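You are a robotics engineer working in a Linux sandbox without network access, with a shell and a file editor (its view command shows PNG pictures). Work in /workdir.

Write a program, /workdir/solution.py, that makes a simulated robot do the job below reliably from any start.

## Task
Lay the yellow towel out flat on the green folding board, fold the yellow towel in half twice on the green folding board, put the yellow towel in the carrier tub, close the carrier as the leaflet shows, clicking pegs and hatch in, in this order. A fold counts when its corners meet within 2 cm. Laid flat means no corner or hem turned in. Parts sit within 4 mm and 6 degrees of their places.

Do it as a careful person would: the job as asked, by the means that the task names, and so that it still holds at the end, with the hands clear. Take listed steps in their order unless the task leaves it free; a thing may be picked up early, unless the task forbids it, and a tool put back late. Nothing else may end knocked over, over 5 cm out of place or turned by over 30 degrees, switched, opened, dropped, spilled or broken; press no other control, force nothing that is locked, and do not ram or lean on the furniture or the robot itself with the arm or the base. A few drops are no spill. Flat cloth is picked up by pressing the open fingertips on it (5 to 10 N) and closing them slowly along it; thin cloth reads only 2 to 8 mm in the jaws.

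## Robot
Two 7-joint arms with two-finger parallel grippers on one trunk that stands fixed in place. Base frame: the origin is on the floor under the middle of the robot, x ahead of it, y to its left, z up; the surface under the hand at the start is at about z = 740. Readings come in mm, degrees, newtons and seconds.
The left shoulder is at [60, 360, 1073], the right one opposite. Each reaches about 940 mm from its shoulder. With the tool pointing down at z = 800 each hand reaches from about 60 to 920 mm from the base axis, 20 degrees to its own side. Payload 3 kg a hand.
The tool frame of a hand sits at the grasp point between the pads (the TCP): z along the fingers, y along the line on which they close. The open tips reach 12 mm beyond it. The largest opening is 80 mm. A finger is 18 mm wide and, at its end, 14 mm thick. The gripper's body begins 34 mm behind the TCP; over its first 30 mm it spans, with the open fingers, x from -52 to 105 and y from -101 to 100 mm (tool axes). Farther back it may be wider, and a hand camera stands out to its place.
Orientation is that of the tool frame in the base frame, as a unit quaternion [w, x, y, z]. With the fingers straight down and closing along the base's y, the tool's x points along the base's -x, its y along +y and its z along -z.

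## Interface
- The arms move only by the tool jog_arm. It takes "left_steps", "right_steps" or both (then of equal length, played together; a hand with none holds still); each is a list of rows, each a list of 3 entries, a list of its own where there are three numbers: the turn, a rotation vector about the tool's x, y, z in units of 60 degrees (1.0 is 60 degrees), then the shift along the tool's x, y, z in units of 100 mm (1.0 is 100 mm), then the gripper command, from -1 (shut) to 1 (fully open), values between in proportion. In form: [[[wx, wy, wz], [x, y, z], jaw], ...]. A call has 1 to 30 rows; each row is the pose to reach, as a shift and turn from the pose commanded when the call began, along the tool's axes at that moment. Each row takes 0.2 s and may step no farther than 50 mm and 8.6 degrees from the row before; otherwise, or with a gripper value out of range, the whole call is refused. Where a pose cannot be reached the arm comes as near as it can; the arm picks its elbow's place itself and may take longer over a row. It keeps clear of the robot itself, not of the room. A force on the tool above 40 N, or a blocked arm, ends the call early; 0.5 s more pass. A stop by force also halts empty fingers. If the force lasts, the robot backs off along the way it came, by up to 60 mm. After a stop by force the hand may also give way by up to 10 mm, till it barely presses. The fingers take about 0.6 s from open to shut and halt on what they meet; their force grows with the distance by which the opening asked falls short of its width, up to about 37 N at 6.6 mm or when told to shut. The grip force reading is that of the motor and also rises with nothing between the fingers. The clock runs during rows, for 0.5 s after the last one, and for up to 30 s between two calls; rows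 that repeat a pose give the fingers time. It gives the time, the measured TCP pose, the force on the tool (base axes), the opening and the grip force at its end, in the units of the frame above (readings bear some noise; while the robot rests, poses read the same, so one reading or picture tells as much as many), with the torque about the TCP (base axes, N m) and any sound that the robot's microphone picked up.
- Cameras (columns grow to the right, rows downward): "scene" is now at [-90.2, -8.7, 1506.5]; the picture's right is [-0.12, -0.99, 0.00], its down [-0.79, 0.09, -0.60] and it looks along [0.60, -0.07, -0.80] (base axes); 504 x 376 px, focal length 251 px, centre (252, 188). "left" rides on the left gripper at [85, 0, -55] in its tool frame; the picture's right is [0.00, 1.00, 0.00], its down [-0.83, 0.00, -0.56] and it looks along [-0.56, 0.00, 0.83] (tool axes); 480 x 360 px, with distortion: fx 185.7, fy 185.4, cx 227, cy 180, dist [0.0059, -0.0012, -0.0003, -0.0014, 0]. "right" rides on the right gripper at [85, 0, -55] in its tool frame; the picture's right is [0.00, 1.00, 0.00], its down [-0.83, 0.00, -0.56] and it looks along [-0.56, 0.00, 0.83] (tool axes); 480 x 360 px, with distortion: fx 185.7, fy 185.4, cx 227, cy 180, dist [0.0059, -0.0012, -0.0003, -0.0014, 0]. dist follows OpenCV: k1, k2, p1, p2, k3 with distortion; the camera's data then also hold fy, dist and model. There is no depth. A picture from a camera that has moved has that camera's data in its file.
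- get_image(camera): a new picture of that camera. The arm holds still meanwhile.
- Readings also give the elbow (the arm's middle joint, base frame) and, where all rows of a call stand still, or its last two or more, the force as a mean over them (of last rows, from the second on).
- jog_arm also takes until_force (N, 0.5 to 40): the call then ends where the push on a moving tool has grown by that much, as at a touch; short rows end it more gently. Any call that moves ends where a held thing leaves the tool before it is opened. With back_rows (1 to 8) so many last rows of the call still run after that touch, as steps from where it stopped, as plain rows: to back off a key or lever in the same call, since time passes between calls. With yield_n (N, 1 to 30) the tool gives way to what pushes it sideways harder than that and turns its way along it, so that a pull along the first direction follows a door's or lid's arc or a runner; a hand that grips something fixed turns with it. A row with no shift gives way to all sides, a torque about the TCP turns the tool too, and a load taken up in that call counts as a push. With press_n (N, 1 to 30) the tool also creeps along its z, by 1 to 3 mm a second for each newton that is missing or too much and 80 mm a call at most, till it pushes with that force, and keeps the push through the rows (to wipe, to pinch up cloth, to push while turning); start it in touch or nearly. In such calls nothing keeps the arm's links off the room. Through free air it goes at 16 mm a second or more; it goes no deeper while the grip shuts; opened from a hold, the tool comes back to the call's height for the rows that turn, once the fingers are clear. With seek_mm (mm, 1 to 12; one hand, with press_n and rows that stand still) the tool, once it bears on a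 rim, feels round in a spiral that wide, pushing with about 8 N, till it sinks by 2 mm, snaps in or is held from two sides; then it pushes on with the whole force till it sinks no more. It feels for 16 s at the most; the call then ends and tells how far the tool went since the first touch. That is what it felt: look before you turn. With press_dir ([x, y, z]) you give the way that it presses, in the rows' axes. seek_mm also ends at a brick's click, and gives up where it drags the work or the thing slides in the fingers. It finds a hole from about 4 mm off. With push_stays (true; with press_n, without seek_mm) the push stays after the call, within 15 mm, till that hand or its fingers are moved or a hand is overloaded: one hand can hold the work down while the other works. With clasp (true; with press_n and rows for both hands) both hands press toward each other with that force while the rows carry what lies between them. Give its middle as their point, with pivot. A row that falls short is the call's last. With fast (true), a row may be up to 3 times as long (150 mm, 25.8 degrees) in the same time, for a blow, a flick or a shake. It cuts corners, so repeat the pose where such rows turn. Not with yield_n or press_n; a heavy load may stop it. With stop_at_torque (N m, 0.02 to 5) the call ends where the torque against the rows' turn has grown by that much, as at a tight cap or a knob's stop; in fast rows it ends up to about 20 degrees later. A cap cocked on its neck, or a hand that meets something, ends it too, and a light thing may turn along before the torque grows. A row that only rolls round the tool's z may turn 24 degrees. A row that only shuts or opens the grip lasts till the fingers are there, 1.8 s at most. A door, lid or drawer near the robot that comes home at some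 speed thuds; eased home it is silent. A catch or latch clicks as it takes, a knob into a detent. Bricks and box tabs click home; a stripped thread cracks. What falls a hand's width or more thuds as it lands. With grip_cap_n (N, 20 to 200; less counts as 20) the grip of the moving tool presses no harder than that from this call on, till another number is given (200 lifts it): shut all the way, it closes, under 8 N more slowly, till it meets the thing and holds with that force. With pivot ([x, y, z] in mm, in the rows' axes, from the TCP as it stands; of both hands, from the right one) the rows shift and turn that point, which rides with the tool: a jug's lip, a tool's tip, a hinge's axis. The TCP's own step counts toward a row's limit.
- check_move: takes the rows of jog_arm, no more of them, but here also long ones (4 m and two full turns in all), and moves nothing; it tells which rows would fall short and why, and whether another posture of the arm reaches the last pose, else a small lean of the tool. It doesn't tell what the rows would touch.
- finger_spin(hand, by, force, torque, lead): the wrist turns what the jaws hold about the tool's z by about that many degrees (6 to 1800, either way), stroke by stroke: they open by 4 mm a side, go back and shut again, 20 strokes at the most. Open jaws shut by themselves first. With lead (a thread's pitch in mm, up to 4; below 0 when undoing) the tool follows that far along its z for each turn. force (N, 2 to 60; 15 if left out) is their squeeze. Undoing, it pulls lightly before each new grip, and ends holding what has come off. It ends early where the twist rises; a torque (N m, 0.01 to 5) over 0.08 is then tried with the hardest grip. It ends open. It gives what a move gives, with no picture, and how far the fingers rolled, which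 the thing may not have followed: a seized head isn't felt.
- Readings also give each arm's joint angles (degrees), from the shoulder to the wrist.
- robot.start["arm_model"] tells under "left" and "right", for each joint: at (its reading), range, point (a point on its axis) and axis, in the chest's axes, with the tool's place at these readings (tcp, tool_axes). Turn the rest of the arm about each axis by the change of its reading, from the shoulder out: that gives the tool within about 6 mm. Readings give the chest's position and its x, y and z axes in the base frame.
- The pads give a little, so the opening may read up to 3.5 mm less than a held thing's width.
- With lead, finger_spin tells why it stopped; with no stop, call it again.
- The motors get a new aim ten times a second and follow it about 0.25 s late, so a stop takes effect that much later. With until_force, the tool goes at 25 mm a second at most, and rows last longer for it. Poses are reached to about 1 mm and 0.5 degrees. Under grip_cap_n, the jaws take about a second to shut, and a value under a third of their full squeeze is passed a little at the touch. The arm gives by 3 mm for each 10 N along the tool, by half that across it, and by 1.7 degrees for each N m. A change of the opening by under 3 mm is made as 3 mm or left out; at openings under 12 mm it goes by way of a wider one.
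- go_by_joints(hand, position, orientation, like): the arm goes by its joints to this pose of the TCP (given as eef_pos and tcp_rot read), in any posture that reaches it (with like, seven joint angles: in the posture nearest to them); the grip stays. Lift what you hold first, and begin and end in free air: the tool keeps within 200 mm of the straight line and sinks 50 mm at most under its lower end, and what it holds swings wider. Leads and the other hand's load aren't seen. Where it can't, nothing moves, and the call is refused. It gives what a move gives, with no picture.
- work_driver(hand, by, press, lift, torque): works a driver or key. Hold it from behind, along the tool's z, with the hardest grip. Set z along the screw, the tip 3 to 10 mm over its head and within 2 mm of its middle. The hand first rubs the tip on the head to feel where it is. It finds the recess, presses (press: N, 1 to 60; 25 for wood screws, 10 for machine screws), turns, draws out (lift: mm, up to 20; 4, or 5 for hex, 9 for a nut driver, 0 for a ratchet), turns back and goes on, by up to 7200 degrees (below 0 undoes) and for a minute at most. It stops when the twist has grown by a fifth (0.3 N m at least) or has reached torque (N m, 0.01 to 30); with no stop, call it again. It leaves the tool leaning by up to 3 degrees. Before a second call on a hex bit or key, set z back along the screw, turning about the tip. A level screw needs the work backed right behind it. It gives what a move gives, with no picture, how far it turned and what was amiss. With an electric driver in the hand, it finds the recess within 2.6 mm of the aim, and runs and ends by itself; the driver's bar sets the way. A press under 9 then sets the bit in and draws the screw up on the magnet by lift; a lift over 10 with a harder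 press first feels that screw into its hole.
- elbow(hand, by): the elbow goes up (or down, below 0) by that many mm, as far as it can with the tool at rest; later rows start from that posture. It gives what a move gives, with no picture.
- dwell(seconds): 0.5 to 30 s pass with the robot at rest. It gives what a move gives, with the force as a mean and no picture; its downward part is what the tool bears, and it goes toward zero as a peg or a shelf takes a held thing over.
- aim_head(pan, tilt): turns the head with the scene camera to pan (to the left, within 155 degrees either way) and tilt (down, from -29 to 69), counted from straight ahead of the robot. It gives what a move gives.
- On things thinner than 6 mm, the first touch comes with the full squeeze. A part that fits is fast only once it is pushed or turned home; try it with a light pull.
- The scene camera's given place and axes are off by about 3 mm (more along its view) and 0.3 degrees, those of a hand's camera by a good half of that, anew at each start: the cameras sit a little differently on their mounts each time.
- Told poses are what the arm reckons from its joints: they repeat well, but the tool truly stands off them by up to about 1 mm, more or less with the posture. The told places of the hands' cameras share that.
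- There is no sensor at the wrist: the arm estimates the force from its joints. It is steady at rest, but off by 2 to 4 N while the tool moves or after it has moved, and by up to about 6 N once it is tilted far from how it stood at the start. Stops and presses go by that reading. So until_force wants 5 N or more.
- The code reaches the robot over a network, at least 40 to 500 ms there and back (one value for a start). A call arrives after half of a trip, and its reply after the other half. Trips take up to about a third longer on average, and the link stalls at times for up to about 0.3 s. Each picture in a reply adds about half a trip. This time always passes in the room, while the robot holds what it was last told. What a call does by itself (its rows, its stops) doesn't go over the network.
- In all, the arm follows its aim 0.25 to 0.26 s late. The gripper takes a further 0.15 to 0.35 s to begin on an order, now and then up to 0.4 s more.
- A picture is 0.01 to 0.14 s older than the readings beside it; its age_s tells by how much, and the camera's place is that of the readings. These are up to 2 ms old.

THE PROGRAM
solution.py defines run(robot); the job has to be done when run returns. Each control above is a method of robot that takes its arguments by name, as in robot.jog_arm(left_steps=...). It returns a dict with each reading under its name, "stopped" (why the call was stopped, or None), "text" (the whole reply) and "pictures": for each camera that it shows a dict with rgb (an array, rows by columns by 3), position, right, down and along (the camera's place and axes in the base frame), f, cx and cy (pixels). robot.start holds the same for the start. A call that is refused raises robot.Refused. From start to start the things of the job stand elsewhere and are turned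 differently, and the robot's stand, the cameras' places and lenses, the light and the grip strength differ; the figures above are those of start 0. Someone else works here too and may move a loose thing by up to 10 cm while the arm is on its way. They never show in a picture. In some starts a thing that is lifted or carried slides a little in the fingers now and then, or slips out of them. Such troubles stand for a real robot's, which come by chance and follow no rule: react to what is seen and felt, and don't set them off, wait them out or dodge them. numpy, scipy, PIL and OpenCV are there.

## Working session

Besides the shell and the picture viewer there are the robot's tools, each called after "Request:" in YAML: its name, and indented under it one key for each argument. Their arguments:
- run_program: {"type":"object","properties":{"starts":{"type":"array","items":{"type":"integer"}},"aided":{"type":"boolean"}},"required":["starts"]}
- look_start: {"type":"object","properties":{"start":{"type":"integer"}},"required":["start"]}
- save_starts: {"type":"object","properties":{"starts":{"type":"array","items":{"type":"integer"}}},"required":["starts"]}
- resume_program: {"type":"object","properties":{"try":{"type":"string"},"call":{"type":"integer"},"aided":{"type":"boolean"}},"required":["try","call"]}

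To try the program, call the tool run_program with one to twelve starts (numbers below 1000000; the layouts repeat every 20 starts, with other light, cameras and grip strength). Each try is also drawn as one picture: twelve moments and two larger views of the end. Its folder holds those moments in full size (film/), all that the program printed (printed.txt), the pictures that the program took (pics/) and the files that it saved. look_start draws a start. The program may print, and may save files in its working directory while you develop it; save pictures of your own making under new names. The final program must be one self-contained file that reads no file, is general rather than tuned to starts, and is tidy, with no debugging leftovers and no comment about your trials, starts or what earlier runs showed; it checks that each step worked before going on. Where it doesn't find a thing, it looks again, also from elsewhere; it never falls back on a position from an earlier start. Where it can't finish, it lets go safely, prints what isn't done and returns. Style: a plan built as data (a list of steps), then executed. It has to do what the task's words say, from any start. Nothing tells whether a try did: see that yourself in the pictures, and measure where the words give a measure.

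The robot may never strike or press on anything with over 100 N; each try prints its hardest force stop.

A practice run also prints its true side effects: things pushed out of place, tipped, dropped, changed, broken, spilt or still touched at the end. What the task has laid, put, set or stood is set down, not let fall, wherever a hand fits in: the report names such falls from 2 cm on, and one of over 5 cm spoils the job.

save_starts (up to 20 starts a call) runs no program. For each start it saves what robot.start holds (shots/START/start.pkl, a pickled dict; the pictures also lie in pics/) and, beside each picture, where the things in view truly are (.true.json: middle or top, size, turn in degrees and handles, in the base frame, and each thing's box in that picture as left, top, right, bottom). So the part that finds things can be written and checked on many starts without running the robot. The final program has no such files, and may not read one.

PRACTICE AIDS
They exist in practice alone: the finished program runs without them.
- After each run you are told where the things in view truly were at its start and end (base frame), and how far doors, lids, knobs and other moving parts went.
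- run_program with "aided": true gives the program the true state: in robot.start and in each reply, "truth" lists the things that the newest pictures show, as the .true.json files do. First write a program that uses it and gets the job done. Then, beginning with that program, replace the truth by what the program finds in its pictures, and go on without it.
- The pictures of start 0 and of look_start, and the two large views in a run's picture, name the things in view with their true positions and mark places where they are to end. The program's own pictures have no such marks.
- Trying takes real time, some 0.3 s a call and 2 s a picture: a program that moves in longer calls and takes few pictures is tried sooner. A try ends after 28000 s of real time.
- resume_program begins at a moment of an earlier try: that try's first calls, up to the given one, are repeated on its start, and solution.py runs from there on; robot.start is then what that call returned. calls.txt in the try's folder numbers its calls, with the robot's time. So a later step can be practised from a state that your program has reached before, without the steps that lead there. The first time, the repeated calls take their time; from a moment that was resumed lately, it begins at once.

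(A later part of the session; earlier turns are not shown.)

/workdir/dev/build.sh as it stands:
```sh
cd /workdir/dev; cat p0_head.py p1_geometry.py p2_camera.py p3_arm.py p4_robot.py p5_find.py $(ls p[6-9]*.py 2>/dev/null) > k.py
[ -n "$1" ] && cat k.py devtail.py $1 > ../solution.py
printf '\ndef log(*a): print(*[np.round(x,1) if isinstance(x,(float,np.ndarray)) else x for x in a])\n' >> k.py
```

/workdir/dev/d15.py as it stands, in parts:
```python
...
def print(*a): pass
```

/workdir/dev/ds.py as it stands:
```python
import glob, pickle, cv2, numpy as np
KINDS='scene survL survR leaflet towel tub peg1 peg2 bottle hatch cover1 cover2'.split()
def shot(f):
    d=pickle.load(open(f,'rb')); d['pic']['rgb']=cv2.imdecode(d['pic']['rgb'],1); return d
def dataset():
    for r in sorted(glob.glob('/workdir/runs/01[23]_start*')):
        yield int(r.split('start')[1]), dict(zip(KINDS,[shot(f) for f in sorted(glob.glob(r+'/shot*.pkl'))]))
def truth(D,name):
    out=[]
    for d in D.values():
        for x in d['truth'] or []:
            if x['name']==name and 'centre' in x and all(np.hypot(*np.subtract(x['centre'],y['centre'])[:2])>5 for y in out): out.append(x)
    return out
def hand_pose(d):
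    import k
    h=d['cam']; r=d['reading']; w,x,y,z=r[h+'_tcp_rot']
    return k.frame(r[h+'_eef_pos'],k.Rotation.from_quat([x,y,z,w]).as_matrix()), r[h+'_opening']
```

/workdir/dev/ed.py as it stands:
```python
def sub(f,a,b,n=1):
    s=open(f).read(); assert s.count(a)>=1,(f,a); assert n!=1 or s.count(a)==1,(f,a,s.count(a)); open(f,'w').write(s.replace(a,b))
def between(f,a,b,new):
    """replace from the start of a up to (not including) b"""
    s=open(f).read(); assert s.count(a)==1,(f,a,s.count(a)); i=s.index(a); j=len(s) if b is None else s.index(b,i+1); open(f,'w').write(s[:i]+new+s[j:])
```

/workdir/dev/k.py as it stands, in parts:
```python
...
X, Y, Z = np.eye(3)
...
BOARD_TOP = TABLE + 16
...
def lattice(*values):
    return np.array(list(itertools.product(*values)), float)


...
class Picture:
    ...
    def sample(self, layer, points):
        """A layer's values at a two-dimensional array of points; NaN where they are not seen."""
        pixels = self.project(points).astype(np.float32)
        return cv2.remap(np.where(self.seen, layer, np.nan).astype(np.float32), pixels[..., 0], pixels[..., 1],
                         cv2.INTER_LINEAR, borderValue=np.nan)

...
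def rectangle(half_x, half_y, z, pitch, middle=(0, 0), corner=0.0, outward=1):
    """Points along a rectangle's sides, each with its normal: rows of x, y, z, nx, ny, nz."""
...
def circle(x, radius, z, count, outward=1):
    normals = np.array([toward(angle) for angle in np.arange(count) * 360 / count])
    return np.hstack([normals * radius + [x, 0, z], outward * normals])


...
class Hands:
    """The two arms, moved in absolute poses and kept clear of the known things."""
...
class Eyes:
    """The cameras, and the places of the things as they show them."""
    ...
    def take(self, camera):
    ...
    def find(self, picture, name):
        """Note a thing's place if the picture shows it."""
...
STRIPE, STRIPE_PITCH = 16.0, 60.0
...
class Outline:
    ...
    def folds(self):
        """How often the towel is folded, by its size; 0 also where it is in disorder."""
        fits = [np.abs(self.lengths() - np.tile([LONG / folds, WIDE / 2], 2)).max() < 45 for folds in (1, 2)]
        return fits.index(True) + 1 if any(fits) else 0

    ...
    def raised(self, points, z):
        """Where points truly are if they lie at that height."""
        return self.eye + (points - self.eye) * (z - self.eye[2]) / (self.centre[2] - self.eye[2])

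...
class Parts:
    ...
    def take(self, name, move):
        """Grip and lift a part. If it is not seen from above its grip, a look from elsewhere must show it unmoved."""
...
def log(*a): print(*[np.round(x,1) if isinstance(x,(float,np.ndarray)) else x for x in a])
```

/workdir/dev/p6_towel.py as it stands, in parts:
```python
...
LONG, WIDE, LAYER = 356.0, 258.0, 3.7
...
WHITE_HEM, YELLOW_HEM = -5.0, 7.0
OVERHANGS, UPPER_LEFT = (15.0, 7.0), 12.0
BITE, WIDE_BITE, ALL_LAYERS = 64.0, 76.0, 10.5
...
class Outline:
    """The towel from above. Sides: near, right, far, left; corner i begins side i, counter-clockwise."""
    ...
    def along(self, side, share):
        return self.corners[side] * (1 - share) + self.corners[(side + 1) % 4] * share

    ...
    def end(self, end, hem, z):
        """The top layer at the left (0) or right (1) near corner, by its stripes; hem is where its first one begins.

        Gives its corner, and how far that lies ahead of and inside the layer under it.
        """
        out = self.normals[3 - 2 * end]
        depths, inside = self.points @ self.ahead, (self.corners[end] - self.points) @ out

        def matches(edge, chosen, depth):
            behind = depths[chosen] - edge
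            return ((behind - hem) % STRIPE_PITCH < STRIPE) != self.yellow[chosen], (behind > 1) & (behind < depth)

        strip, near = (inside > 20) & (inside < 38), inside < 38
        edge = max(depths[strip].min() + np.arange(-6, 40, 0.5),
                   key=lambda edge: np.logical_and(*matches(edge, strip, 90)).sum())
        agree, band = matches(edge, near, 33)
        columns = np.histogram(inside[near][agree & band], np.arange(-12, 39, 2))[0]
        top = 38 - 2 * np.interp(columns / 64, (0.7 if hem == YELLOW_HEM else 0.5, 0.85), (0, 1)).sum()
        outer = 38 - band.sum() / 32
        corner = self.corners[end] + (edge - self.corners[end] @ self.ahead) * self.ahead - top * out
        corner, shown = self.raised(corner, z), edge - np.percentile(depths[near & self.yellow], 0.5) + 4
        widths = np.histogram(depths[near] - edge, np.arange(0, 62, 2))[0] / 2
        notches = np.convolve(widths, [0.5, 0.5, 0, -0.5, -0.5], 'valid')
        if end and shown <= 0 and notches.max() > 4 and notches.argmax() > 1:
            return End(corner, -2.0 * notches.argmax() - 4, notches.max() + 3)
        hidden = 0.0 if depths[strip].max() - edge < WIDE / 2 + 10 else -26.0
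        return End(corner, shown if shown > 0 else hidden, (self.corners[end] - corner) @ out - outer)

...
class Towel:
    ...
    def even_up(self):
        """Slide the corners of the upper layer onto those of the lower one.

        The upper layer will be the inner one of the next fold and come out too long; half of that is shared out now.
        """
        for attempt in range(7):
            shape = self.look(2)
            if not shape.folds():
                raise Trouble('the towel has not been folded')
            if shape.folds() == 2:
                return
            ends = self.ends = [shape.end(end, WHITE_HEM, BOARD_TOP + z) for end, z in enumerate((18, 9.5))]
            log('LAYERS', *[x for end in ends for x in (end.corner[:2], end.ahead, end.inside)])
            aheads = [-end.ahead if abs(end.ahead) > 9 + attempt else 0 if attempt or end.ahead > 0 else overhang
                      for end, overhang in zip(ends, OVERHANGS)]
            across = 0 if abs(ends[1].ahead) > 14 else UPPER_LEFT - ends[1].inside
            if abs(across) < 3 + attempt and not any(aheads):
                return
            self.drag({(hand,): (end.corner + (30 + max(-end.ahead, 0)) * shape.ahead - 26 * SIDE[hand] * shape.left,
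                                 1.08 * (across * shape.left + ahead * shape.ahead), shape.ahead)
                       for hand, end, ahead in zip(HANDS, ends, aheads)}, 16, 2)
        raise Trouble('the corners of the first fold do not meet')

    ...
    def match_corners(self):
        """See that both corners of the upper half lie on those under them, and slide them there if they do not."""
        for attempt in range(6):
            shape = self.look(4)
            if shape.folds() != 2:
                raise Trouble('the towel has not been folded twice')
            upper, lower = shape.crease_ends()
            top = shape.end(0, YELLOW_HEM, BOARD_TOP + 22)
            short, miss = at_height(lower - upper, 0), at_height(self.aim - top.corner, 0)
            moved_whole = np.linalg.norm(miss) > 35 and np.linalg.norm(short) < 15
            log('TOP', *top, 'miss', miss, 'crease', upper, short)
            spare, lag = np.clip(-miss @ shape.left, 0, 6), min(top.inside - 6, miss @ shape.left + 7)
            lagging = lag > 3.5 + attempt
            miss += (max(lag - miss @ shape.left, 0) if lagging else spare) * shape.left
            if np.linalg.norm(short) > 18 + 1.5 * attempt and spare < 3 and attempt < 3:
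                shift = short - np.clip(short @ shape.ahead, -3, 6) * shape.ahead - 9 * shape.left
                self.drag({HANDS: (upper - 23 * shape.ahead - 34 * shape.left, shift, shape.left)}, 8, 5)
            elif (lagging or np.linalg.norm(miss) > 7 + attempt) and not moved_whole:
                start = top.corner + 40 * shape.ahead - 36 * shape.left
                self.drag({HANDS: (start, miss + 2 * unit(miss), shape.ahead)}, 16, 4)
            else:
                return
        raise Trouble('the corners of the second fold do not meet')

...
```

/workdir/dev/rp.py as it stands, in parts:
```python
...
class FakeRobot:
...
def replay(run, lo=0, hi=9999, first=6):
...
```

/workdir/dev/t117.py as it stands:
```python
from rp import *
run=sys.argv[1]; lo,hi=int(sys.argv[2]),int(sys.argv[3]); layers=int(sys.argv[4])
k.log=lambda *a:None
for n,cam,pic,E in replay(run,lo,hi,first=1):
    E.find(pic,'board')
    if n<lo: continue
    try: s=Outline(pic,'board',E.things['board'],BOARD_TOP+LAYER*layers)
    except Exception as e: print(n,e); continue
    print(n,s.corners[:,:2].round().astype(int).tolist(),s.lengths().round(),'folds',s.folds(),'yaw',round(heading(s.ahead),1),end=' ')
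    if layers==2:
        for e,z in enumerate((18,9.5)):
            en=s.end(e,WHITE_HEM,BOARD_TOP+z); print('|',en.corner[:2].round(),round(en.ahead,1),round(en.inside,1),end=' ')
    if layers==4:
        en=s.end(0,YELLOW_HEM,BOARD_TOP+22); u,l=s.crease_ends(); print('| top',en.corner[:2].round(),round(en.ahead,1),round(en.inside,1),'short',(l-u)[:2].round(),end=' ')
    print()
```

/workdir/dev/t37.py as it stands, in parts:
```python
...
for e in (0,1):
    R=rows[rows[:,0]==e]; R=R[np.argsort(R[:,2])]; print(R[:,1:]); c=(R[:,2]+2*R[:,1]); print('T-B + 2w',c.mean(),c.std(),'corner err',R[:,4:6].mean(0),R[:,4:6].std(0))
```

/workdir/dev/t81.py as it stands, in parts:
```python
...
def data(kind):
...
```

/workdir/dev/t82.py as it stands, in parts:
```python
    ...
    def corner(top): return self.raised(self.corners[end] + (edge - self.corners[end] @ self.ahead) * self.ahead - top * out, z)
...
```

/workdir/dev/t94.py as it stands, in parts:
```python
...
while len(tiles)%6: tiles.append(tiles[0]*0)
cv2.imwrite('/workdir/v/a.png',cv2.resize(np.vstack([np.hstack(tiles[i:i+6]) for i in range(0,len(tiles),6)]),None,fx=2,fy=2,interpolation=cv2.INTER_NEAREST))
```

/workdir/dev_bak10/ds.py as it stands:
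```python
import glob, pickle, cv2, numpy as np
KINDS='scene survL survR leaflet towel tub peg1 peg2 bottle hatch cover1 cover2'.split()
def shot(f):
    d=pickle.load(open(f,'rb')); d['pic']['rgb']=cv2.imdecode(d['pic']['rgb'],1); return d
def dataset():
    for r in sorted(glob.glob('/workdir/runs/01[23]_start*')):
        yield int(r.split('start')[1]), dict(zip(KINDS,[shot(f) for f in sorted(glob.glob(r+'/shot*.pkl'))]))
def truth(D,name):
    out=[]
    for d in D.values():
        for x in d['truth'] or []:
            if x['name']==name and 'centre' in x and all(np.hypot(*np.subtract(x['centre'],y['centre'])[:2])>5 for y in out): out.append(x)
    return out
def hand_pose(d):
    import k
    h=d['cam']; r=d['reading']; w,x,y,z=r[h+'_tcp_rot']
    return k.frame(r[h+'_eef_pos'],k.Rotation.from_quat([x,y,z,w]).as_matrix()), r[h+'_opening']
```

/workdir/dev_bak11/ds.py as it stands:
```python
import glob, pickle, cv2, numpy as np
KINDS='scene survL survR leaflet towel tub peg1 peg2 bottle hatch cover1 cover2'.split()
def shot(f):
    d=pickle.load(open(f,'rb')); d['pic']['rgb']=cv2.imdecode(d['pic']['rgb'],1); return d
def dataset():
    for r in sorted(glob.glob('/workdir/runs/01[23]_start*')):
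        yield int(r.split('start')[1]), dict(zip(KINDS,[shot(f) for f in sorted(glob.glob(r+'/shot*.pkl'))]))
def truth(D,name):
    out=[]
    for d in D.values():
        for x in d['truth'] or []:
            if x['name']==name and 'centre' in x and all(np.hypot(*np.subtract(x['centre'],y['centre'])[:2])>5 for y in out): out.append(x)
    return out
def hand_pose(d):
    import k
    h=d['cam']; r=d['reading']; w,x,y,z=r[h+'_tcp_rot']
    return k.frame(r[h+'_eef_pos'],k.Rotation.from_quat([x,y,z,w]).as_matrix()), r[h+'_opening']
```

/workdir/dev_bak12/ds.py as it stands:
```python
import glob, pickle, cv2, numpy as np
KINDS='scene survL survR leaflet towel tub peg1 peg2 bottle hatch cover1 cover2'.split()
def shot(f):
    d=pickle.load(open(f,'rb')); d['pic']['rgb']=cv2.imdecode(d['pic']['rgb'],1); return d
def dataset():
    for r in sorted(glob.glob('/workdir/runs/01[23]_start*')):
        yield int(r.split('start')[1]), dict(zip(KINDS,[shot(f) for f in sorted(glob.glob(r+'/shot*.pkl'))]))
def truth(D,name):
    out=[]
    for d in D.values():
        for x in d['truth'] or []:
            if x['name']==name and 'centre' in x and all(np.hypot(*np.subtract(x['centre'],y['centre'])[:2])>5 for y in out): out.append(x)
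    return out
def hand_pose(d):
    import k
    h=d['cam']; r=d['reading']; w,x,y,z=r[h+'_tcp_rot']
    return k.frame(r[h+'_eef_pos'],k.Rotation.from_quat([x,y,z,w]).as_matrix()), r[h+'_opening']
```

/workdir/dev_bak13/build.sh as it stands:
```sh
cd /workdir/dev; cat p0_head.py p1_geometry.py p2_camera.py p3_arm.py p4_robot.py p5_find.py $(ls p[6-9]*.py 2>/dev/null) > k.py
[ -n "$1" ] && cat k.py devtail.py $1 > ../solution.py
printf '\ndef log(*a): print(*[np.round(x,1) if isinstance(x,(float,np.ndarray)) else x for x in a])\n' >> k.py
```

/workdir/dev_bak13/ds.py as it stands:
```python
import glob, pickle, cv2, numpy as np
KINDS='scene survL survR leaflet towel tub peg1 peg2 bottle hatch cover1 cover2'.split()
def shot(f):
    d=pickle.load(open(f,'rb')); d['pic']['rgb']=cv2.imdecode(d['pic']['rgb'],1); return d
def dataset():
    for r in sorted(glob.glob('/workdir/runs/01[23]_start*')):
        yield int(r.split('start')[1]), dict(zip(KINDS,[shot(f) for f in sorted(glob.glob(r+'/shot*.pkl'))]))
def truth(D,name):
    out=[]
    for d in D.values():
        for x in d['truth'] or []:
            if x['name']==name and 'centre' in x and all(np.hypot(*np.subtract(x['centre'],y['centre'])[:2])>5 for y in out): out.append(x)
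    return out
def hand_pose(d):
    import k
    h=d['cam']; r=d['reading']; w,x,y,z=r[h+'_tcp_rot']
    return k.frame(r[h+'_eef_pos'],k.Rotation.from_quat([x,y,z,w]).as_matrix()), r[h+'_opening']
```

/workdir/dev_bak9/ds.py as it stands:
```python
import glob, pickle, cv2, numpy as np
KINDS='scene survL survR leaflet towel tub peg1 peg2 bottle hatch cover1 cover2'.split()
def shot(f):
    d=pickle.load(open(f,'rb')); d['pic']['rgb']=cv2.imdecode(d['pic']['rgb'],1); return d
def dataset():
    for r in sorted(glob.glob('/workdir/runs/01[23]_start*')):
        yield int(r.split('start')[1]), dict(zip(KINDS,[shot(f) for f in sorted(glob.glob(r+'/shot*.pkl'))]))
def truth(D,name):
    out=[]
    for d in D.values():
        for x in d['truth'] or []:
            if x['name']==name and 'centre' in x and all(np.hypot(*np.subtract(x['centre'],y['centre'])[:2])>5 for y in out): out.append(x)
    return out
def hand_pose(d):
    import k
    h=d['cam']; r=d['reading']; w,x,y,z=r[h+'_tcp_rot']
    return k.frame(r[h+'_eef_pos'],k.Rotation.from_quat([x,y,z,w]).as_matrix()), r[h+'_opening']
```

```bash
cd /workdir/dev; cat > t118.py <<'EOF'
from rp import *
k.log=lambda *a:None
ims=[]
for a in sys.argv[1:]:
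  run,ns=a.split(':'); ns=[int(x) for x in ns.split(',')]
  for n,cam,pic,E in replay(run,min(ns),max(ns),first=1):
    if n not in ns and n>10: continue
    E.find(pic,'board')
    if n not in ns: continue
    s=Outline(pic,'board',E.things['board'],BOARD_TOP+LAYER*4)
    en=s.end(0,YELLOW_HEM,BOARD_TOP+22); print(run,n,s.corners[0].round(),en)
    c=s.corners[0]; g=lattice(np.arange(-20,70,.25)+c[0],np.arange(-60,30,.25)+c[1],[c[2]]).reshape(360,360,3)
    im=np.nan_to_num(np.dstack([pic.sample(np.ascontiguousarray(pic.rgb[...,i]).astype(np.float32),g) for i in (2,1,0)])); im=(im/im.max()*255).astype(np.uint8)
    m=np.zeros((360,360,3),np.uint8)
    for p,y in zip(s.points,s.yellow):
        i,j=((p[:2]-c[:2]+[20,60])*4).astype(int); cv2.rectangle(m,(int(j)-2,int(i)-2),(int(j)+2,int(i)+2),(0,200,255) if y else (255,255,255),-1)
    for x in (im,m):
        i,j=((en.corner[:2]-c[:2]+[20,60])*4).astype(int); cv2.circle(x,(int(j),int(i)),4,(0,0,255),-1)
    ims.append(np.vstack([im,m]))
cv2.imwrite('/workdir/v/a.png',np.hstack(ims))
EOF
python3 t118.py 086_start353:170,183,196,209
```

```text
086_start353 170 [432. 207. 771.] End(corner=array([434.95927434, 196.5625491 , 778.        ]), ahead=np.float64(8.745514862941604), inside=np.float64(13.694422364762007))
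086_start353 183 [426. 207. 771.] End(corner=array([431.9911236, 195.3208796, 778.       ]), ahead=np.float64(8.918352983236616), inside=np.float64(15.036209233505545))
086_start353 196 [428. 212. 771.] End(corner=array([434.90955551, 200.35723362, 778.        ]), ahead=np.float64(9.429003313800933), inside=np.float64(13.986222473043716))
086_start353 209 [428. 219. 771.] End(corner=array([434.91990875, 205.30767786, 778.        ]), ahead=np.float64(9.681194550066493), inside=np.float64(14.66273888436779))
```

View /workdir/v/a.png

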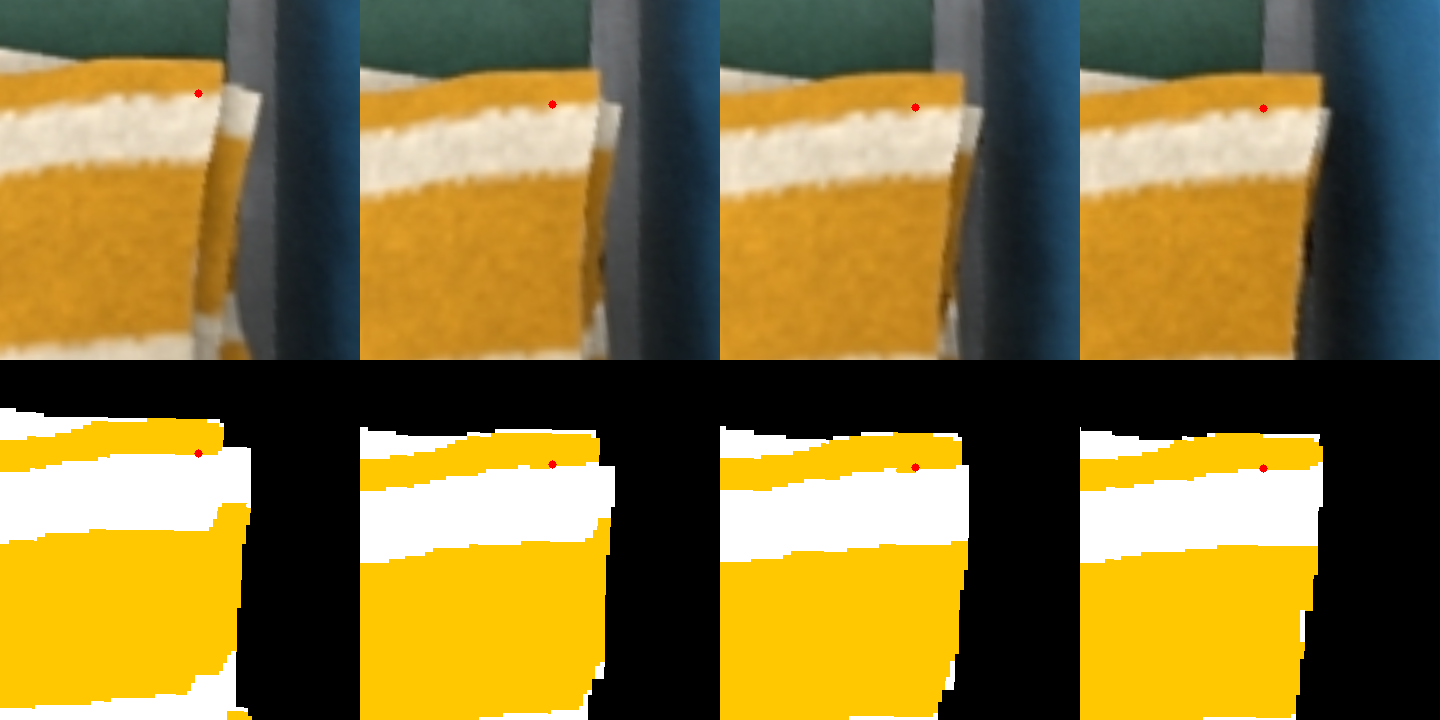

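```bash
cd /workdir/dev; grep -n "def take" -A14 p5_find.py; grep -l "crease_ends\|YELLOW_HEM" t*.py | tr '\n' ' '; cat $(grep -l "YELLOW_HEM" t*.py | grep -v "t117\|t118" | sort -V | tail -1) | head -40; grep -c "^TOP" ../runs/*/log.txt | grep -v ":0" | wc -l; grep -B1 "^TOP" ../runs/*/log.txt | grep -c TRUE4;  grep -B1 "^LAYERS" ../runs/*/log.txt | grep -c TRUE2
```

```text
181:    def take(self, camera):
182-        raw = self.robot.get_image(camera=camera)['pictures'][camera]
183-        held = (self.hands.pose(camera), self.hands.opening(camera)) if camera in HANDS else ()
184-        picture = Picture(raw, self.white.get(camera), *held)
185-        self.white[camera] = picture.white
186-        if held:
187-            mount = picture.place_by_pads() if picture.opening > OPEN - 1 else None
188-            if mount is not None:
189-                self.mounts[camera].append(mount)
190-            picture.mask_hand()
191-            if self.mounts[camera]:
192-                picture.position += picture.hand[:3, :3] @ (np.median(self.mounts[camera], 0) - CAMERA_AT)
193-        return picture
194-
195-    def overviews(self, head):
--
302:    def take_stock(self):
303-        """The small parts that are not seen now are searched for again when their turn comes."""
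304-        missing = self.survey(['leaflet', *LARGE, *BLOCKS, *list(HOMES)[1:]], least=3) & set(LARGE)
305-        if missing:
306-            raise Trouble(f"not to be seen: {', '.join(sorted(missing))}")
307-
308-    def shift_of(self, name):
309-        """How a large thing has been moved since it was looked at, as far as the head can tell."""
310-        before = self.things[name]
311-        if not self.find(self.take('scene'), name) or span(self.things[name][:3, 3], before[:3, 3]) < 32:
312-            self.things[name] = before
313-        return self.things[name] @ np.linalg.inv(before)
314-
315-    def neighbours(self, name):
316-        """The small things that lie near a part."""
t117.py t118.py t28.py t75.py t76.py t82.py t83.py t85.py import sys; sys.path.insert(0,'/workdir/dev')
from t81 import *
for o,sh in data('tub'):
    C=o['C']; e=sh.end(0,YELLOW_HEM,TABLE+26)
    rel=lambda i:((C[i]-C[0])@np.array([sh.ahead,sh.left]).T).round().astype(int).tolist()
    print(o['run'].replace('_start',':'),'rel.BR: TR',rel(3),'TL',rel(2),'BL',rel(1),'est',round(e.ahead),round(e.inside),'err',((e.corner-C[0])@np.array([sh.ahead,sh.left]).T).round().astype(int).tolist(),sh.lengths().round().astype(int))
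290
448
568
```

```bash
cd /workdir/dev; cat t81.py | head -40; cat t76.py | head -30; ls -la /tmp/*.pkl 2>/dev/null | head
```

```text
import sys, glob, re, pickle, os; sys.path.insert(0,'/workdir/dev')
from t51 import *
def build():
    out=[]
    for run in sorted(glob.glob('/workdir/runs/0[4-9]*')):
        name=run.split('/')[-1]
        if int(name[:3])<45 or not os.path.exists(run+'/log.txt'): continue
        L=open(run+'/log.txt').read().split('\n'); n=None; step=''
        for i,l in enumerate(L):
            m=re.match(r'#(\d+) picture',l)
            if m: n=int(m.group(1))
            if l.startswith('=='): step=l
            if l.startswith('SHAPE') and i+1<len(L) and ('TRUE4' in L[i+1] or 'TRUE2' in L[i+1]):
                kind='tub' if 'lies in the tub' in step else 4 if 'TRUE4' in L[i+1] else 2
                if 'put the towel' in step: continue
                s=ds.shot(f'{run}/shot{n:03d}.pkl'); T=s['truth']
                tw=[x for x in T if x['name']=='yellow towel' and 'own_corners' in x]
                b=[x for x in T if x['name']==('carrier tub' if kind=='tub' else 'green folding board') and 'yaw' in x]
                if not tw or not b: continue
                b=b[0]; c=b.get('centre',b.get('top'))
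                out.append(dict(run=name,n=n,kind=kind,C=np.array(tw[0]['own_corners']),mid=np.array(tw[0]['centre']),base=level(c[0],c[1],TABLE,wrap(b['yaw']+90,180))))
    return out
def data(kind):
    f=f'/tmp/d81_{kind}.pkl'
    if not os.path.exists(f):
        out=[]
        for o in build():
            if o['kind']!=kind: continue
            R=FakeRobot(); H=Hands(R); E=Eyes(R,H)
            s=ds.shot(f"/workdir/runs/{o['run']}/shot{o['n']:03d}.pkl"); R.cur=s; H.reading=s['reading']; pic=E.take(s['cam'])
            base=o['base']
            if kind=='tub':
                side=np.sign((o['C'].mean(0)-o['mid'])[1]); o['spin']=-90*side
            try: sh=Outline(pic,'tub' if kind=='tub' else 'board',base,(TABLE+4 if kind=='tub' else BOARD_TOP)+LAYER*(2 if kind==2 else 4),*([o['spin']] if kind=='tub' else []))
            except Trouble as e: print(o['run'],e); continue
            sh.points=sh.points.astype(np.float32); out.append((o,sh.__dict__))
        pickle.dump(out,open(f,'wb'))
    for o,d in pickle.load(open(f,'rb')):
        sh=Outline.__new__(Outline); sh.__dict__.update(d); yield o,sh
if __name__=='__main__':
from t74 import *
print(collections.Counter(sh.folds() for o,sh in shapes(2)),collections.Counter(sh.folds() for o,sh in shapes(4)))
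for o,sh in shapes(4):
    u,l=sh.crease_ends()
    print(np.round(l-u)[:2].astype(int).tolist(),end=' ')
-rw-r--r-- 1 agent agent  691351536 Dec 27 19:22 /tmp/cov.pkl
-rw-r--r-- 1 agent agent   85952843 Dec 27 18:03 /tmp/d81_2.pkl
-rw-r--r-- 1 agent agent   46058838 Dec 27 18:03 /tmp/d81_4.pkl
-rw-r--r-- 1 agent agent   17085250 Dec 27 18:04 /tmp/d81_tub.pkl
-rw-r--r-- 1 agent agent     117638 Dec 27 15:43 /tmp/folds.pkl
-rw-r--r-- 1 agent agent 1188676719 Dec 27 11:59 /tmp/hover.pkl
-rw-r--r-- 1 agent agent  106429458 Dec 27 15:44 /tmp/outl2.pkl
-rw-r--r-- 1 agent agent   32702182 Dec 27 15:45 /tmp/outl4.pkl
-rw-r--r-- 1 agent agent       1310 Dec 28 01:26 /tmp/w301.pkl
-rw-r--r-- 1 agent agent       1819 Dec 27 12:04 /tmp/w45.pkl
```

```bash
cd /workdir/dev; cat > t119.py <<'EOF'
from t81 import *
from rp import replay
import k
k.log=lambda *a:None
def end(self, end, hem, z, slants):
    out = self.normals[3 - 2 * end]
    depths, inside = self.points @ self.ahead, (self.corners[end] - self.points) @ out
    def matches(edge, chosen, depth, slant=0.0):
        behind = depths[chosen] - edge - slant * (29 - inside[chosen])
        return ((behind - hem) % STRIPE_PITCH < STRIPE) != self.yellow[chosen], (behind > 1) & (behind < depth)
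    strip, near = (inside > 20) & (inside < 38), inside < 38
    edge = max(depths[strip].min() + np.arange(-6, 40, 0.5), key=lambda edge: np.logical_and(*matches(edge, strip, 90)).sum())
    e0=edge
    edge, slant = max(itertools.product(edge+np.array(slants[1]),slants[0]), key=lambda es: np.logical_and(*matches(es[0], near&(inside>slants[2]), 33, es[1])).sum())
    agree, band = matches(edge, near, 33, slant)
    columns = np.histogram(inside[near][agree & band], np.arange(-12, 39, 2))[0]
    top = 38 - 2 * np.interp(columns / 64, (0.7 if hem == YELLOW_HEM else 0.5, 0.85), (0, 1)).sum()
    outer = 38 - band.sum() / 32
    corner = self.corners[end] + (e0 - self.corners[end] @ self.ahead) * self.ahead - top * out
    corner = self.raised(corner, z)
    return corner, (self.corners[end] - corner) @ out - outer, slant
S=np.arange(-0.25,0.26,0.05)
V={'old':([0],[0],-99),'slant':(S,[0],-99),'slant+e':(S,np.arange(-4,2.1,1),-99),'slant+e>8':(S,np.arange(-4,2.1,1),8)}
D=list(data(4)); print(len(D))
for name,v in V.items():
    E=[];I=[];X=[]
    for o,sh in D:
        C=o['C']
        if sh.folds()!=2 or np.ptp(C[:,:2],axis=0).max()>45: continue
        c,ins,sl=end(sh,0,YELLOW_HEM,BOARD_TOP+22,v)
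        E.append((c-C[0])@sh.left); X.append((c-C[0])@sh.ahead); I.append(ins-((C-C[0])@sh.left).max())
    E=np.array(E); I=np.array(I); print(name,len(E),'corner err',np.percentile(E,[0,2,10,50,90,98,100]).round(1),E.std().round(2),'inside err',np.percentile(I,[0,2,10,50,90,98,100]).round(1),I.std().round(2))
for n,cam,pic,E in replay('086_start353',170,214,first=1):
    E.find(pic,'board')
    if n in (170,183,196,209,214):
        s=Outline(pic,'board',E.things['board'],BOARD_TOP+LAYER*4)
        print(n,[(round(r[0][1],1),round(r[1],1),round(r[2],2)) for r in (end(s,0,YELLOW_HEM,BOARD_TOP+22,v) for v in V.values())])
EOF
time python3 t119.py 2>&1 | sed 's/np.float64//g' | tail -20
```

```text
138
old 138 corner err [-8.6 -6.4 -5.3 -1.9  1.   3.9  5.7] 2.54 inside err [-13.2 -10.8  -2.    1.    6.9   7.9   8.5] 4.34
slant 138 corner err [-6.2 -5.2 -4.1 -0.8  2.4  3.9  5.2] 2.56 inside err [-9.7 -7.9 -5.  -0.4  5.3  6.1  6.5] 3.73
slant+e 138 corner err [-6.2 -5.4 -4.3 -0.5  2.6  4.4  5. ] 2.68 inside err [-10.9  -8.2  -5.3  -0.8   5.2   6.2   6.7] 3.82
slant+e>8 138 corner err [-6.3 -5.2 -4.1 -0.9  2.4  5.   5.7] 2.54 inside err [-13.2 -11.9  -5.6  -0.2   5.    6.    6.4] 4.18
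170 [((196.6), (13.7), 0), ((199.8), (9.3), (-0.2)), ((199.8), (9.3), (-0.2)), ((199.5), (10.0), (-0.15))]
183 [((195.3), (15.0), 0), ((204.0), (5.8), (-0.2)), ((204.4), (5.5), (-0.15)), ((203.7), (6.0), (-0.2))]
196 [((200.4), (14.0), 0), ((209.3), (4.9), (-0.1)), ((209.8), (4.3), (-0.1)), ((209.3), (5.0), (-0.05))]
209 [((205.3), (14.7), 0), ((215.4), (4.6), (-0.15)), ((215.4), (4.6), (-0.05)), ((215.4), (4.6), (-0.05))]
214 [((211.7), (8.7), 0), ((215.5), (4.9), (-0.1)), ((215.5), (4.9), (-0.1)), ((215.5), (4.8), (-0.2))]
real	0m7.019s
user	0m7.414s
sys	0m0.232s
```

```bash
cd /workdir/dev; cat > t120.py <<'EOF'
import io,contextlib
with contextlib.redirect_stdout(io.StringIO()):
    from t119 import *
D=list(data(2)); print(len(D))
for name in ('old','slant'):
  for e,(top,bot,z) in enumerate(((2,1,18),(3,0,9.5))):
    E=[];I=[]
    for o,sh in D:
        C=o['C']
        if sh.folds()!=1: continue
        c,ins,sl=end(sh,e,WHITE_HEM,BOARD_TOP+z,V[name]); out=sh.normals[3-2*e]
        E.append((c-C[top])@out); I.append(ins-max((C[bot]-C[top])@out,0))
    print(name,e,len(E),'corner err',np.percentile(E,[0,2,10,50,90,98,100]).round(1),np.std(E).round(2),'inside err',np.percentile(I,[0,2,10,50,90,98,100]).round(1),np.std(I).round(2))
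import ds
for run in sorted(glob.glob('/workdir/runs/08[45]_*')):
    L=open(run+'/log.txt').read().split('\n'); R=FakeRobot(); H=Hands(R); Ey=Eyes(R,H); row=[]
    for i,l in enumerate(L):
        m=re.match(r'#(\d+) picture',l)
        if m: n=int(m.group(1))
        if l.startswith('TOP '):
            s=ds.shot(f"{run}/shot{n:03d}.pkl"); R.cur=s; H.reading=s['reading']; pic=Ey.take(s['cam'])
            if not Ey.find(pic,'board') and 'board' not in Ey.things: continue
            sh=Outline(pic,'board',Ey.things['board'],BOARD_TOP+LAYER*4)
            a,b=(end(sh,0,YELLOW_HEM,BOARD_TOP+22,V[x]) for x in ('old','slant'))
            row.append('%.1f/%.1f(%+.1f)'%(a[1],b[1],(b[0]-a[0])@sh.left))
    print(run[-12:],*row)
EOF
time python3 t120.py 2>&1 | sed 's/np.float64//g' | tail -32
```

```text
135
old 0 127 corner err [-14.2 -10.2  -7.8  -4.5  -1.8   0.3   2.7] 2.56 inside err [ 8.1  8.5  8.7  9.3 10.  11.9 13.3] 0.71
old 1 127 corner err [-6.5 -5.9 -5.1 -3.1 -1.   0.2  1.7] 1.52 inside err [-15.7  -9.7  -3.3  -0.6   0.6   1.3   2.8] 2.48
slant 0 127 corner err [-9.6 -8.3 -7.1 -4.2 -1.4  0.3  2.7] 2.24 inside err [ 8.1  8.3  8.6  9.2  9.8 10.1 10.1] 0.44
slant 1 127 corner err [-4.9 -4.7 -4.  -2.   0.   1.2  1.9] 1.48 inside err [-11.3  -6.6  -4.1  -1.9  -0.5   0.3   1.7] 1.85
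084_start311
084_start312 19.6/7.7(+10.5)
084_start313
084_start314 13.7/10.4(+1.5) 8.1/6.5(+1.1)
084_start315
084_start316
084_start317
084_start319 13.1/7.0(+5.1)
084_start321 11.6/9.7(+1.0) 6.9/5.8(+0.8)
084_start323
084_start326 6.4/6.0(+0.0)
084_start328
085_start324 13.5/13.2(-0.7) 5.5/5.2(+0.2)
085_start325 10.1/8.8(+0.8) 4.3/4.2(+0.0)
085_start327 13.3/12.0(+0.4) 6.8/4.3(+2.3)
085_start329
085_start330
085_start332 6.4/4.3(+2.0)
085_start338
085_start339 5.9/4.7(+1.0)
085_start340
085_start342 5.3/4.7(+0.0)
085_start343
085_start346 6.6/4.7(+1.8)
real	0m17.757s
user	0m19.120s
sys	0m0.932s
```

```bash
cd /workdir/dev; grep -h "^TOP\|^AIM" ../runs/084_start312/log.txt ../runs/084_start323/log.txt; cat > t121.py <<'EOF'
import io,contextlib
with contextlib.redirect_stdout(io.StringIO()):
    from t119 import *
import ds
ims=[]
for run in sorted(glob.glob('/workdir/runs/08[45]_*')):
    L=open(run+'/log.txt').read().split('\n'); R=FakeRobot(); H=Hands(R); Ey=Eyes(R,H); row=[]; n0=0
    for i,l in enumerate(L):
        m=re.match(r'#(\d+) picture',l)
        if m:
            n=int(m.group(1))
            if n0<1:
                s=ds.shot(f"{run}/shot{n:03d}.pkl"); R.cur=s; H.reading=s['reading']; Ey.find(Ey.take(s['cam']),'board'); n0+=1
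        if l.startswith('TOP '):
            s=ds.shot(f"{run}/shot{n:03d}.pkl"); R.cur=s; H.reading=s['reading']; pic=Ey.take(s['cam'])
            Ey.find(pic,'board')
            sh=Outline(pic,'board',Ey.things['board'],BOARD_TOP+LAYER*4)
            a,b=(end(sh,0,YELLOW_HEM,BOARD_TOP+22,V[x]) for x in ('old','slant'))
            row.append('%.1f/%.1f(%+.1f) miss %s;'%(a[1],b[1],(b[0]-a[0])@sh.left,l.split()[5]))
            last=sh,pic,a,b
    print(run[-12:],*row)
    if run[-3:] in ('312','323','319','311'):
        s,pic,a,b=last
        c=s.corners[0]; g=lattice(np.arange(-20,70,.25)+c[0],np.arange(-60,30,.25)+c[1],[c[2]]).reshape(360,360,3)
        im=np.nan_to_num(np.dstack([pic.sample(np.ascontiguousarray(pic.rgb[...,i]).astype(np.float32),g) for i in (2,1,0)])); im=(im/im.max()*255).astype(np.uint8)
        for p,col in ((a[0],(0,0,255)),(b[0],(255,0,0))):
            i,j=((p[:2]-c[:2]+[20,60])*4).astype(int); cv2.circle(im,(int(j),int(i)),4,col,-1)
        cv2.putText(im,run[-3:],(4,350),0,.7,(0,0,0),2); ims.append(im)
cv2.imwrite('/workdir/v/a.png',np.hstack(ims))
EOF
python3 t121.py 2>&1 | tail -26; grep -h "truly, at the end" ../runs/084_start312/*.txt ../runs/084_start323/*.txt | cut -c1-220
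```

```text
AIM [498.4,243.4] 0.0 [498.5,238.4]
TOP [494.3,235.7,778.] 8.4 13.9 miss [4.2,2.6,0.] crease [615.2,236.3,790.] [1.,16.8,0.]
AIM [447.2,104.5] 0.0 [447.,99.5]
TOP [450.5,96.4,778.] 6.2 13.0 miss [-3.4,3.1,0.] crease [568.4,88.3,790.] [2.1,14.4,0.]
084_start311 13.2/9.7(+2.3) miss [-7.7,4.1,0.]; 10.9/4.7(+6.1) miss [-9.4,-3.5,0.]; 5.6/4.2(+1.2) miss [0.7,-5.8,0.];
084_start312 19.6/7.7(+10.5) miss [4.2,2.6,0.];
084_start313 10.6/9.6(+0.0) miss [-3.5,1.1,0.]; 5.5/4.9(+0.5) miss [-4.7,-5.2,0.];
084_start314 13.7/10.4(+1.5) miss [-1.,3.3,0.]; 8.1/6.5(+1.1) miss [-3.9,-3.8,0.];
084_start315 17.6/14.2(+0.9) miss [0.6,6.4,0.]; 10.2/7.4(+2.4) miss [-1.2,-6.,0.];
084_start316 15.9/14.7(+0.6) miss [2.2,6.7,0.]; 6.8/4.8(+1.5) miss [3.6,-7.4,0.];
084_start317 13.4/11.9(+0.3) miss [-1.2,4.4,0.]; 6.1/4.2(+1.8) miss [-4.4,-6.7,0.];
084_start319 13.1/7.0(+5.1) miss [1.4,3.1,0.];
084_start321 11.6/9.7(+1.0) miss [-1.2,4.3,0.]; 6.8/5.8(+0.8) miss [-2.7,-2.4,0.];
084_start323 12.8/10.6(+1.3) miss [-3.4,3.1,0.];
084_start326 9.8/8.8(+0.0) miss [-2.3,-1.9,0.]; 6.4/6.0(+0.0) miss [-3.2,-4.9,0.];
084_start328 11.4/9.0(+1.9) miss [-2.8,2.8,0.]; 4.4/4.0(+0.6) miss [-3.5,-6.6,0.];
085_start324 13.5/13.2(-0.7) miss [-3.4,4.1,0.]; 5.5/5.2(+0.2) miss [-5.5,-4.4,0.];
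085_start325 10.1/8.8(+0.8) miss [-1.,1.6,0.]; 4.3/4.2(+0.0) miss [-1.6,-2.9,0.];
085_start327 13.3/12.0(+0.4) miss [-0.8,3.6,0.]; 6.8/4.3(+2.3) miss [-2.6,-4.5,0.];
085_start329 10.5/8.6(+1.2) miss [-1.4,-3.4,0.];
085_start330 13.4/10.5(+1.4) miss [-3.,1.9,0.]; 5.1/4.9(+0.4) miss [-4.6,-10.9,0.];
085_start332 12.2/9.1(+2.0) miss [-1.5,4.1,0.]; 6.5/4.3(+2.0) miss [-3.1,-7.5,0.];
085_start338 16.1/15.4(+0.0) miss [-2.3,6.5,0.]; 4.3/4.4(+0.0) miss [-3.6,-8.6,0.];
085_start339 13.9/12.8(+0.6) miss [-3.1,1.5,0.]; 5.9/4.7(+1.0) miss [-5.1,-9.6,0.];
085_start340 16.4/14.2(+1.8) miss [-0.6,4.1,0.]; 5.4/4.4(+0.8) miss [-2.2,-8.8,0.];
085_start342 14.9/14.4(+0.1) miss [-9.1,3.4,0.]; 5.3/4.7(+0.0) miss [-2.8,-7.1,0.];
085_start343 14.2/7.1(+5.4) miss [-1.8,6.4,0.]; 4.8/4.5(+0.1) miss [-3.2,-4.5,0.];
085_start346 17.0/12.6(+1.8) miss [-2.5,2.8,0.]; 6.6/4.7(+1.8) miss [-5.5,-8.,0.];
```

View /workdir/v/a.png

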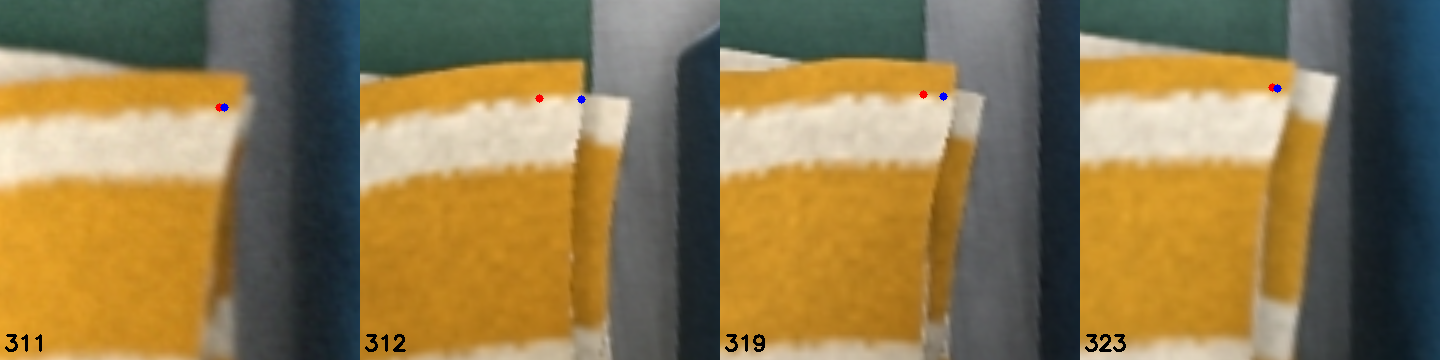

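```bash
cd /workdir/dev; sed -e 's/(0.7 if hem == YELLOW_HEM else 0.5, 0.85)/slants[3]/' -e '/^S=/,$d' t119.py > t122.py; cat >> t122.py <<'EOF'
import ds
S=np.arange(-0.25,0.26,0.05)
V={'old':([0],[0],-99,(.7,.85)),'s':(S,[0],-99,(.7,.85)),'s75':(S,[0],-99,(.75,.88)),'s78':(S,[0],-99,(.78,.9)),'s8>8':(S,[0],10,(.75,.88)),'e78':(S,np.arange(-3,2.1,1),10,(.78,.9))}
D=list(data(4))
for name,v in V.items():
    E=[];I=[]
    for o,sh in D:
        C=o['C']
        if sh.folds()!=2 or np.ptp(C[:,:2],axis=0).max()>45: continue
        c,ins,sl=end(sh,0,YELLOW_HEM,BOARD_TOP+22,v)
        E.append((c-C[0])@sh.left); I.append((ins,((C-C[0])@sh.left).max()))
    E=np.array(E); I=np.array(I); print(name,'corner err',np.percentile(E,[0,2,10,50,90,98,100]).round(1),E.std().round(2),'corr',np.corrcoef(I.T)[0,1].round(2),'inside for true<3',np.percentile(I[I[:,1]<3,0],[50,90,100]).round(1),'true>11',np.percentile(I[I[:,1]>11,0],[0,10,50]).round(1))
def row(tag,s): print(tag,*['%s %.1f/%.1f'%(nm,r[0][1],r[1]) for nm,r in ((nm,end(s,0,YELLOW_HEM,BOARD_TOP+22,v)) for nm,v in V.items())])
for n,cam,pic,E in replay('086_start353',170,214,first=1):
    E.find(pic,'board')
    if n in (170,183,196,209): row(n,Outline(pic,'board',E.things['board'],BOARD_TOP+LAYER*4))
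for run in ['/workdir/runs/084_start%d'%x for x in (311,312,319,323)]:
    L=open(run+'/log.txt').read().split('\n'); R=FakeRobot(); H=Hands(R); Ey=Eyes(R,H); n0=0
    for i,l in enumerate(L):
        m=re.match(r'#(\d+) picture',l)
        if m:
            n=int(m.group(1))
            if n0<1:
                s=ds.shot(f"{run}/shot{n:03d}.pkl"); R.cur=s; H.reading=s['reading']; Ey.find(Ey.take(s['cam']),'board'); n0+=1
        if l.startswith('TOP '):
            s=ds.shot(f"{run}/shot{n:03d}.pkl"); R.cur=s; H.reading=s['reading']; pic=Ey.take(s['cam']); Ey.find(pic,'board')
            row(run[-3:],Outline(pic,'board',Ey.things['board'],BOARD_TOP+LAYER*4))
EOF
python3 t122.py 2>&1 | tail -20
```

```text
old corner err [-8.6 -6.4 -5.3 -1.9  1.   3.9  5.7] 2.54 corr 0.69 inside for true<3 [2.8 4.3 4.9] true>11 [ 9.6 12.6 17. ]
s corner err [-6.2 -5.2 -4.1 -0.8  2.4  3.9  5.2] 2.56 corr 0.77 inside for true<3 [2.9 4.1 4.9] true>11 [ 6.5  9.8 16.2]
s75 corner err [-7.7 -7.1 -5.6 -1.9  1.1  2.2  3.4] 2.67 corr 0.81 inside for true<3 [3.4 4.4 5.4] true>11 [ 8.5 10.3 18.2]
s78 corner err [-11.5 -10.   -8.2  -3.6  -0.2   1.6   2.6] 3.04 corr 0.79 inside for true<3 [4.1 5.5 5.9] true>11 [ 8.5 11.5 19.9]
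s8>8 corner err [-7.4 -6.9 -5.6 -1.8  1.2  2.1  2.9] 2.53 corr 0.73 inside for true<3 [3.2 4.  4.9] true>11 [ 8.3 11.  17.2]
e78 corner err [-10.   -9.   -7.5  -3.   -0.1   1.3   2.4] 2.84 corr 0.72 inside for true<3 [3.7 5.4 5.7] true>11 [ 8.2 11.9 18.3]
170 old 196.6/13.7 s 199.8/9.3 s75 199.4/9.7 s78 199.0/10.2 s8>8 199.4/9.7 e78 199.0/10.2
183 old 195.3/15.0 s 204.0/5.8 s75 203.7/6.0 s78 203.4/6.3 s8>8 203.7/6.0 e78 201.2/8.4
196 old 200.4/14.0 s 209.3/4.9 s75 208.8/5.4 s78 208.1/6.1 s8>8 208.8/5.4 e78 208.4/5.9
209 old 205.3/14.7 s 215.4/4.6 s75 215.4/4.6 s78 215.3/4.7 s8>8 215.4/4.6 e78 215.3/4.8
311 old 190.5/13.2 s 192.7/9.7 s75 192.4/10.1 s78 191.4/11.1 s8>8 192.4/10.1 e78 191.8/11.0
311 old 194.9/10.9 s 200.9/4.7 s75 199.7/5.9 s78 197.7/7.9 s8>8 197.7/7.8 e78 195.5/10.0
311 old 199.7/5.6 s 200.8/4.2 s75 198.9/6.1 s78 196.2/8.9 s8>8 199.0/6.1 e78 196.5/8.6
312 old 229.8/19.6 s 240.3/7.7 s75 237.9/10.2 s78 236.3/11.7 s8>8 237.5/10.9 e78 237.4/10.5
319 old 135.7/13.1 s 140.7/7.0 s75 139.5/8.3 s78 137.9/9.9 s8>8 137.2/11.4 e78 138.1/9.8
323 old 96.6/12.8 s 97.9/10.6 s75 96.3/12.1 s78 93.3/15.2 s8>8 97.2/11.7 e78 94.2/14.7
```

```bash
cd /workdir/dev; cat > /tmp/e.py <<'EOF'
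from ed import *
f='p6_towel.py'
sub(f,"""        def matches(edge, chosen, depth):
            behind = depths[chosen] - edge
""","""        def matches(edge, chosen, depth, slant=0.0):
            behind = depths[chosen] - edge - slant * (29 - inside[chosen])
""")
sub(f,"""        agree, band = matches(edge, near, 33)
""","""        agree, band = max((matches(edge, near, 33, slant) for slant in np.linspace(-0.25, 0.25, 11)),
                          key=lambda match: np.logical_and(*match).sum())
""")
sub(f,"""np.interp(columns / 64, (0.7 if hem == YELLOW_HEM else 0.5, 0.85), (0, 1)).sum()""","""np.interp(columns / 64, (0.75, 0.88) if hem == YELLOW_HEM else (0.5, 0.85), (0, 1)).sum()""")
sub(f,"(15.0, 7.0), 12.0","(15.0, 7.0), 11.0")
sub(f,"min(top.inside - 6, miss","min(top.inside - 5.5, miss")
sub(f,'''        The upper layer will be the inner one of the next fold and come out too long; half of that is shared out now.
''','''        The upper layer will be the inner one of the next fold and come out too long; half of that is shared out now.
        The fingertips stay behind the edge of the lower layer, which they would otherwise shove along.
''')
EOF
PYTHONPATH=. python3 /tmp/e.py; sh build.sh; python3 t117.py 086_start353 140 146 2; python3 t117.py 086_start353 165 210 4; python3 t117.py 086_start354 130 175 2; cd ..; ls runs/086_start355/pics | grep png | tail -32 | tr '\n' ' '; ls runs/085_start329/pics | grep png | tail -22 | tr '\n' ' '
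```

```text
145 [[435, 213], [433, -152], [554, -154], [551, 214]] [365. 121. 369. 116.] folds 1 yaw 0.1 | [434. 204.] 0.0 9.8 | [ 431. -143.] 0.0 7.3 
170 [[432, 207], [410, 35], [546, 28], [561, 197]] [173. 136. 169. 129.] folds 2 yaw -5.6 | top [435. 199.] 8.7 9.7 short [-6. 25.] 
183 [[426, 207], [411, 35], [550, 36], [558, 204]] [173. 139. 168. 132.] folds 2 yaw -2.7 | top [432. 204.] 8.9 6.0 short [ 3. 16.] 
196 [[428, 212], [411, 39], [550, 36], [561, 205]] [174. 139. 169. 133.] folds 2 yaw -4.0 | top [435. 209.] 9.4 5.4 short [ 4. 16.] 
209 [[428, 219], [411, 43], [549, 38], [561, 211]] [177. 138. 174. 133.] folds 2 yaw -4.1 | top [436. 215.] 9.7 4.6 short [ 3. 12.] 
132 [[472, 309], [448, -46], [590, -64], [604, 307]] [356. 144. 372. 132.] folds 1 yaw -2.1 | [472. 302.] 0.0 10.0 | [447. -45.] -34.0 16.0 
153 [[484, 307], [478, -46], [604, -63], [607, 305]] [353. 127. 368. 123.] folds 1 yaw -0.7 | [484. 299.] 0.0 9.7 | [476. -44.] 0.0 9.8 
172 [[484, 312], [478, -44], [602, -62], [609, 304]] [356. 125. 366. 124.] folds 1 yaw -1.2 | [486. 304.] 0.0 9.0 | [476. -42.] -28.0 17.2 
233_right.png 235_right.png 239_right.png 246_left.png 260_left.png 266_right.png 276_right.png 284_right.png 291_left.png 295_left.png 309_left.png 312_left.png 322_left.png 330_left.png 336_right.png 340_right.png 349_right.png 368_left.png 374_right.png 378_right.png 388_right.png 406_left.png 412_right.png 417_right.png 426_right.png 438_right.png 441_right.png 445_right.png 461_right.png 469_left.png 478_left.png 486_left.png 283_left.png 289_right.png 299_right.png 312_left.png 315_left.png 319_left.png 333_left.png 336_left.png 344_left.png 357_left.png 363_right.png 367_right.png 376_right.png 394_left.png 399_right.png 403_right.png 412_right.png 421_right.png 424_right.png 431_left.png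 441_left.png 448_left.png 
```

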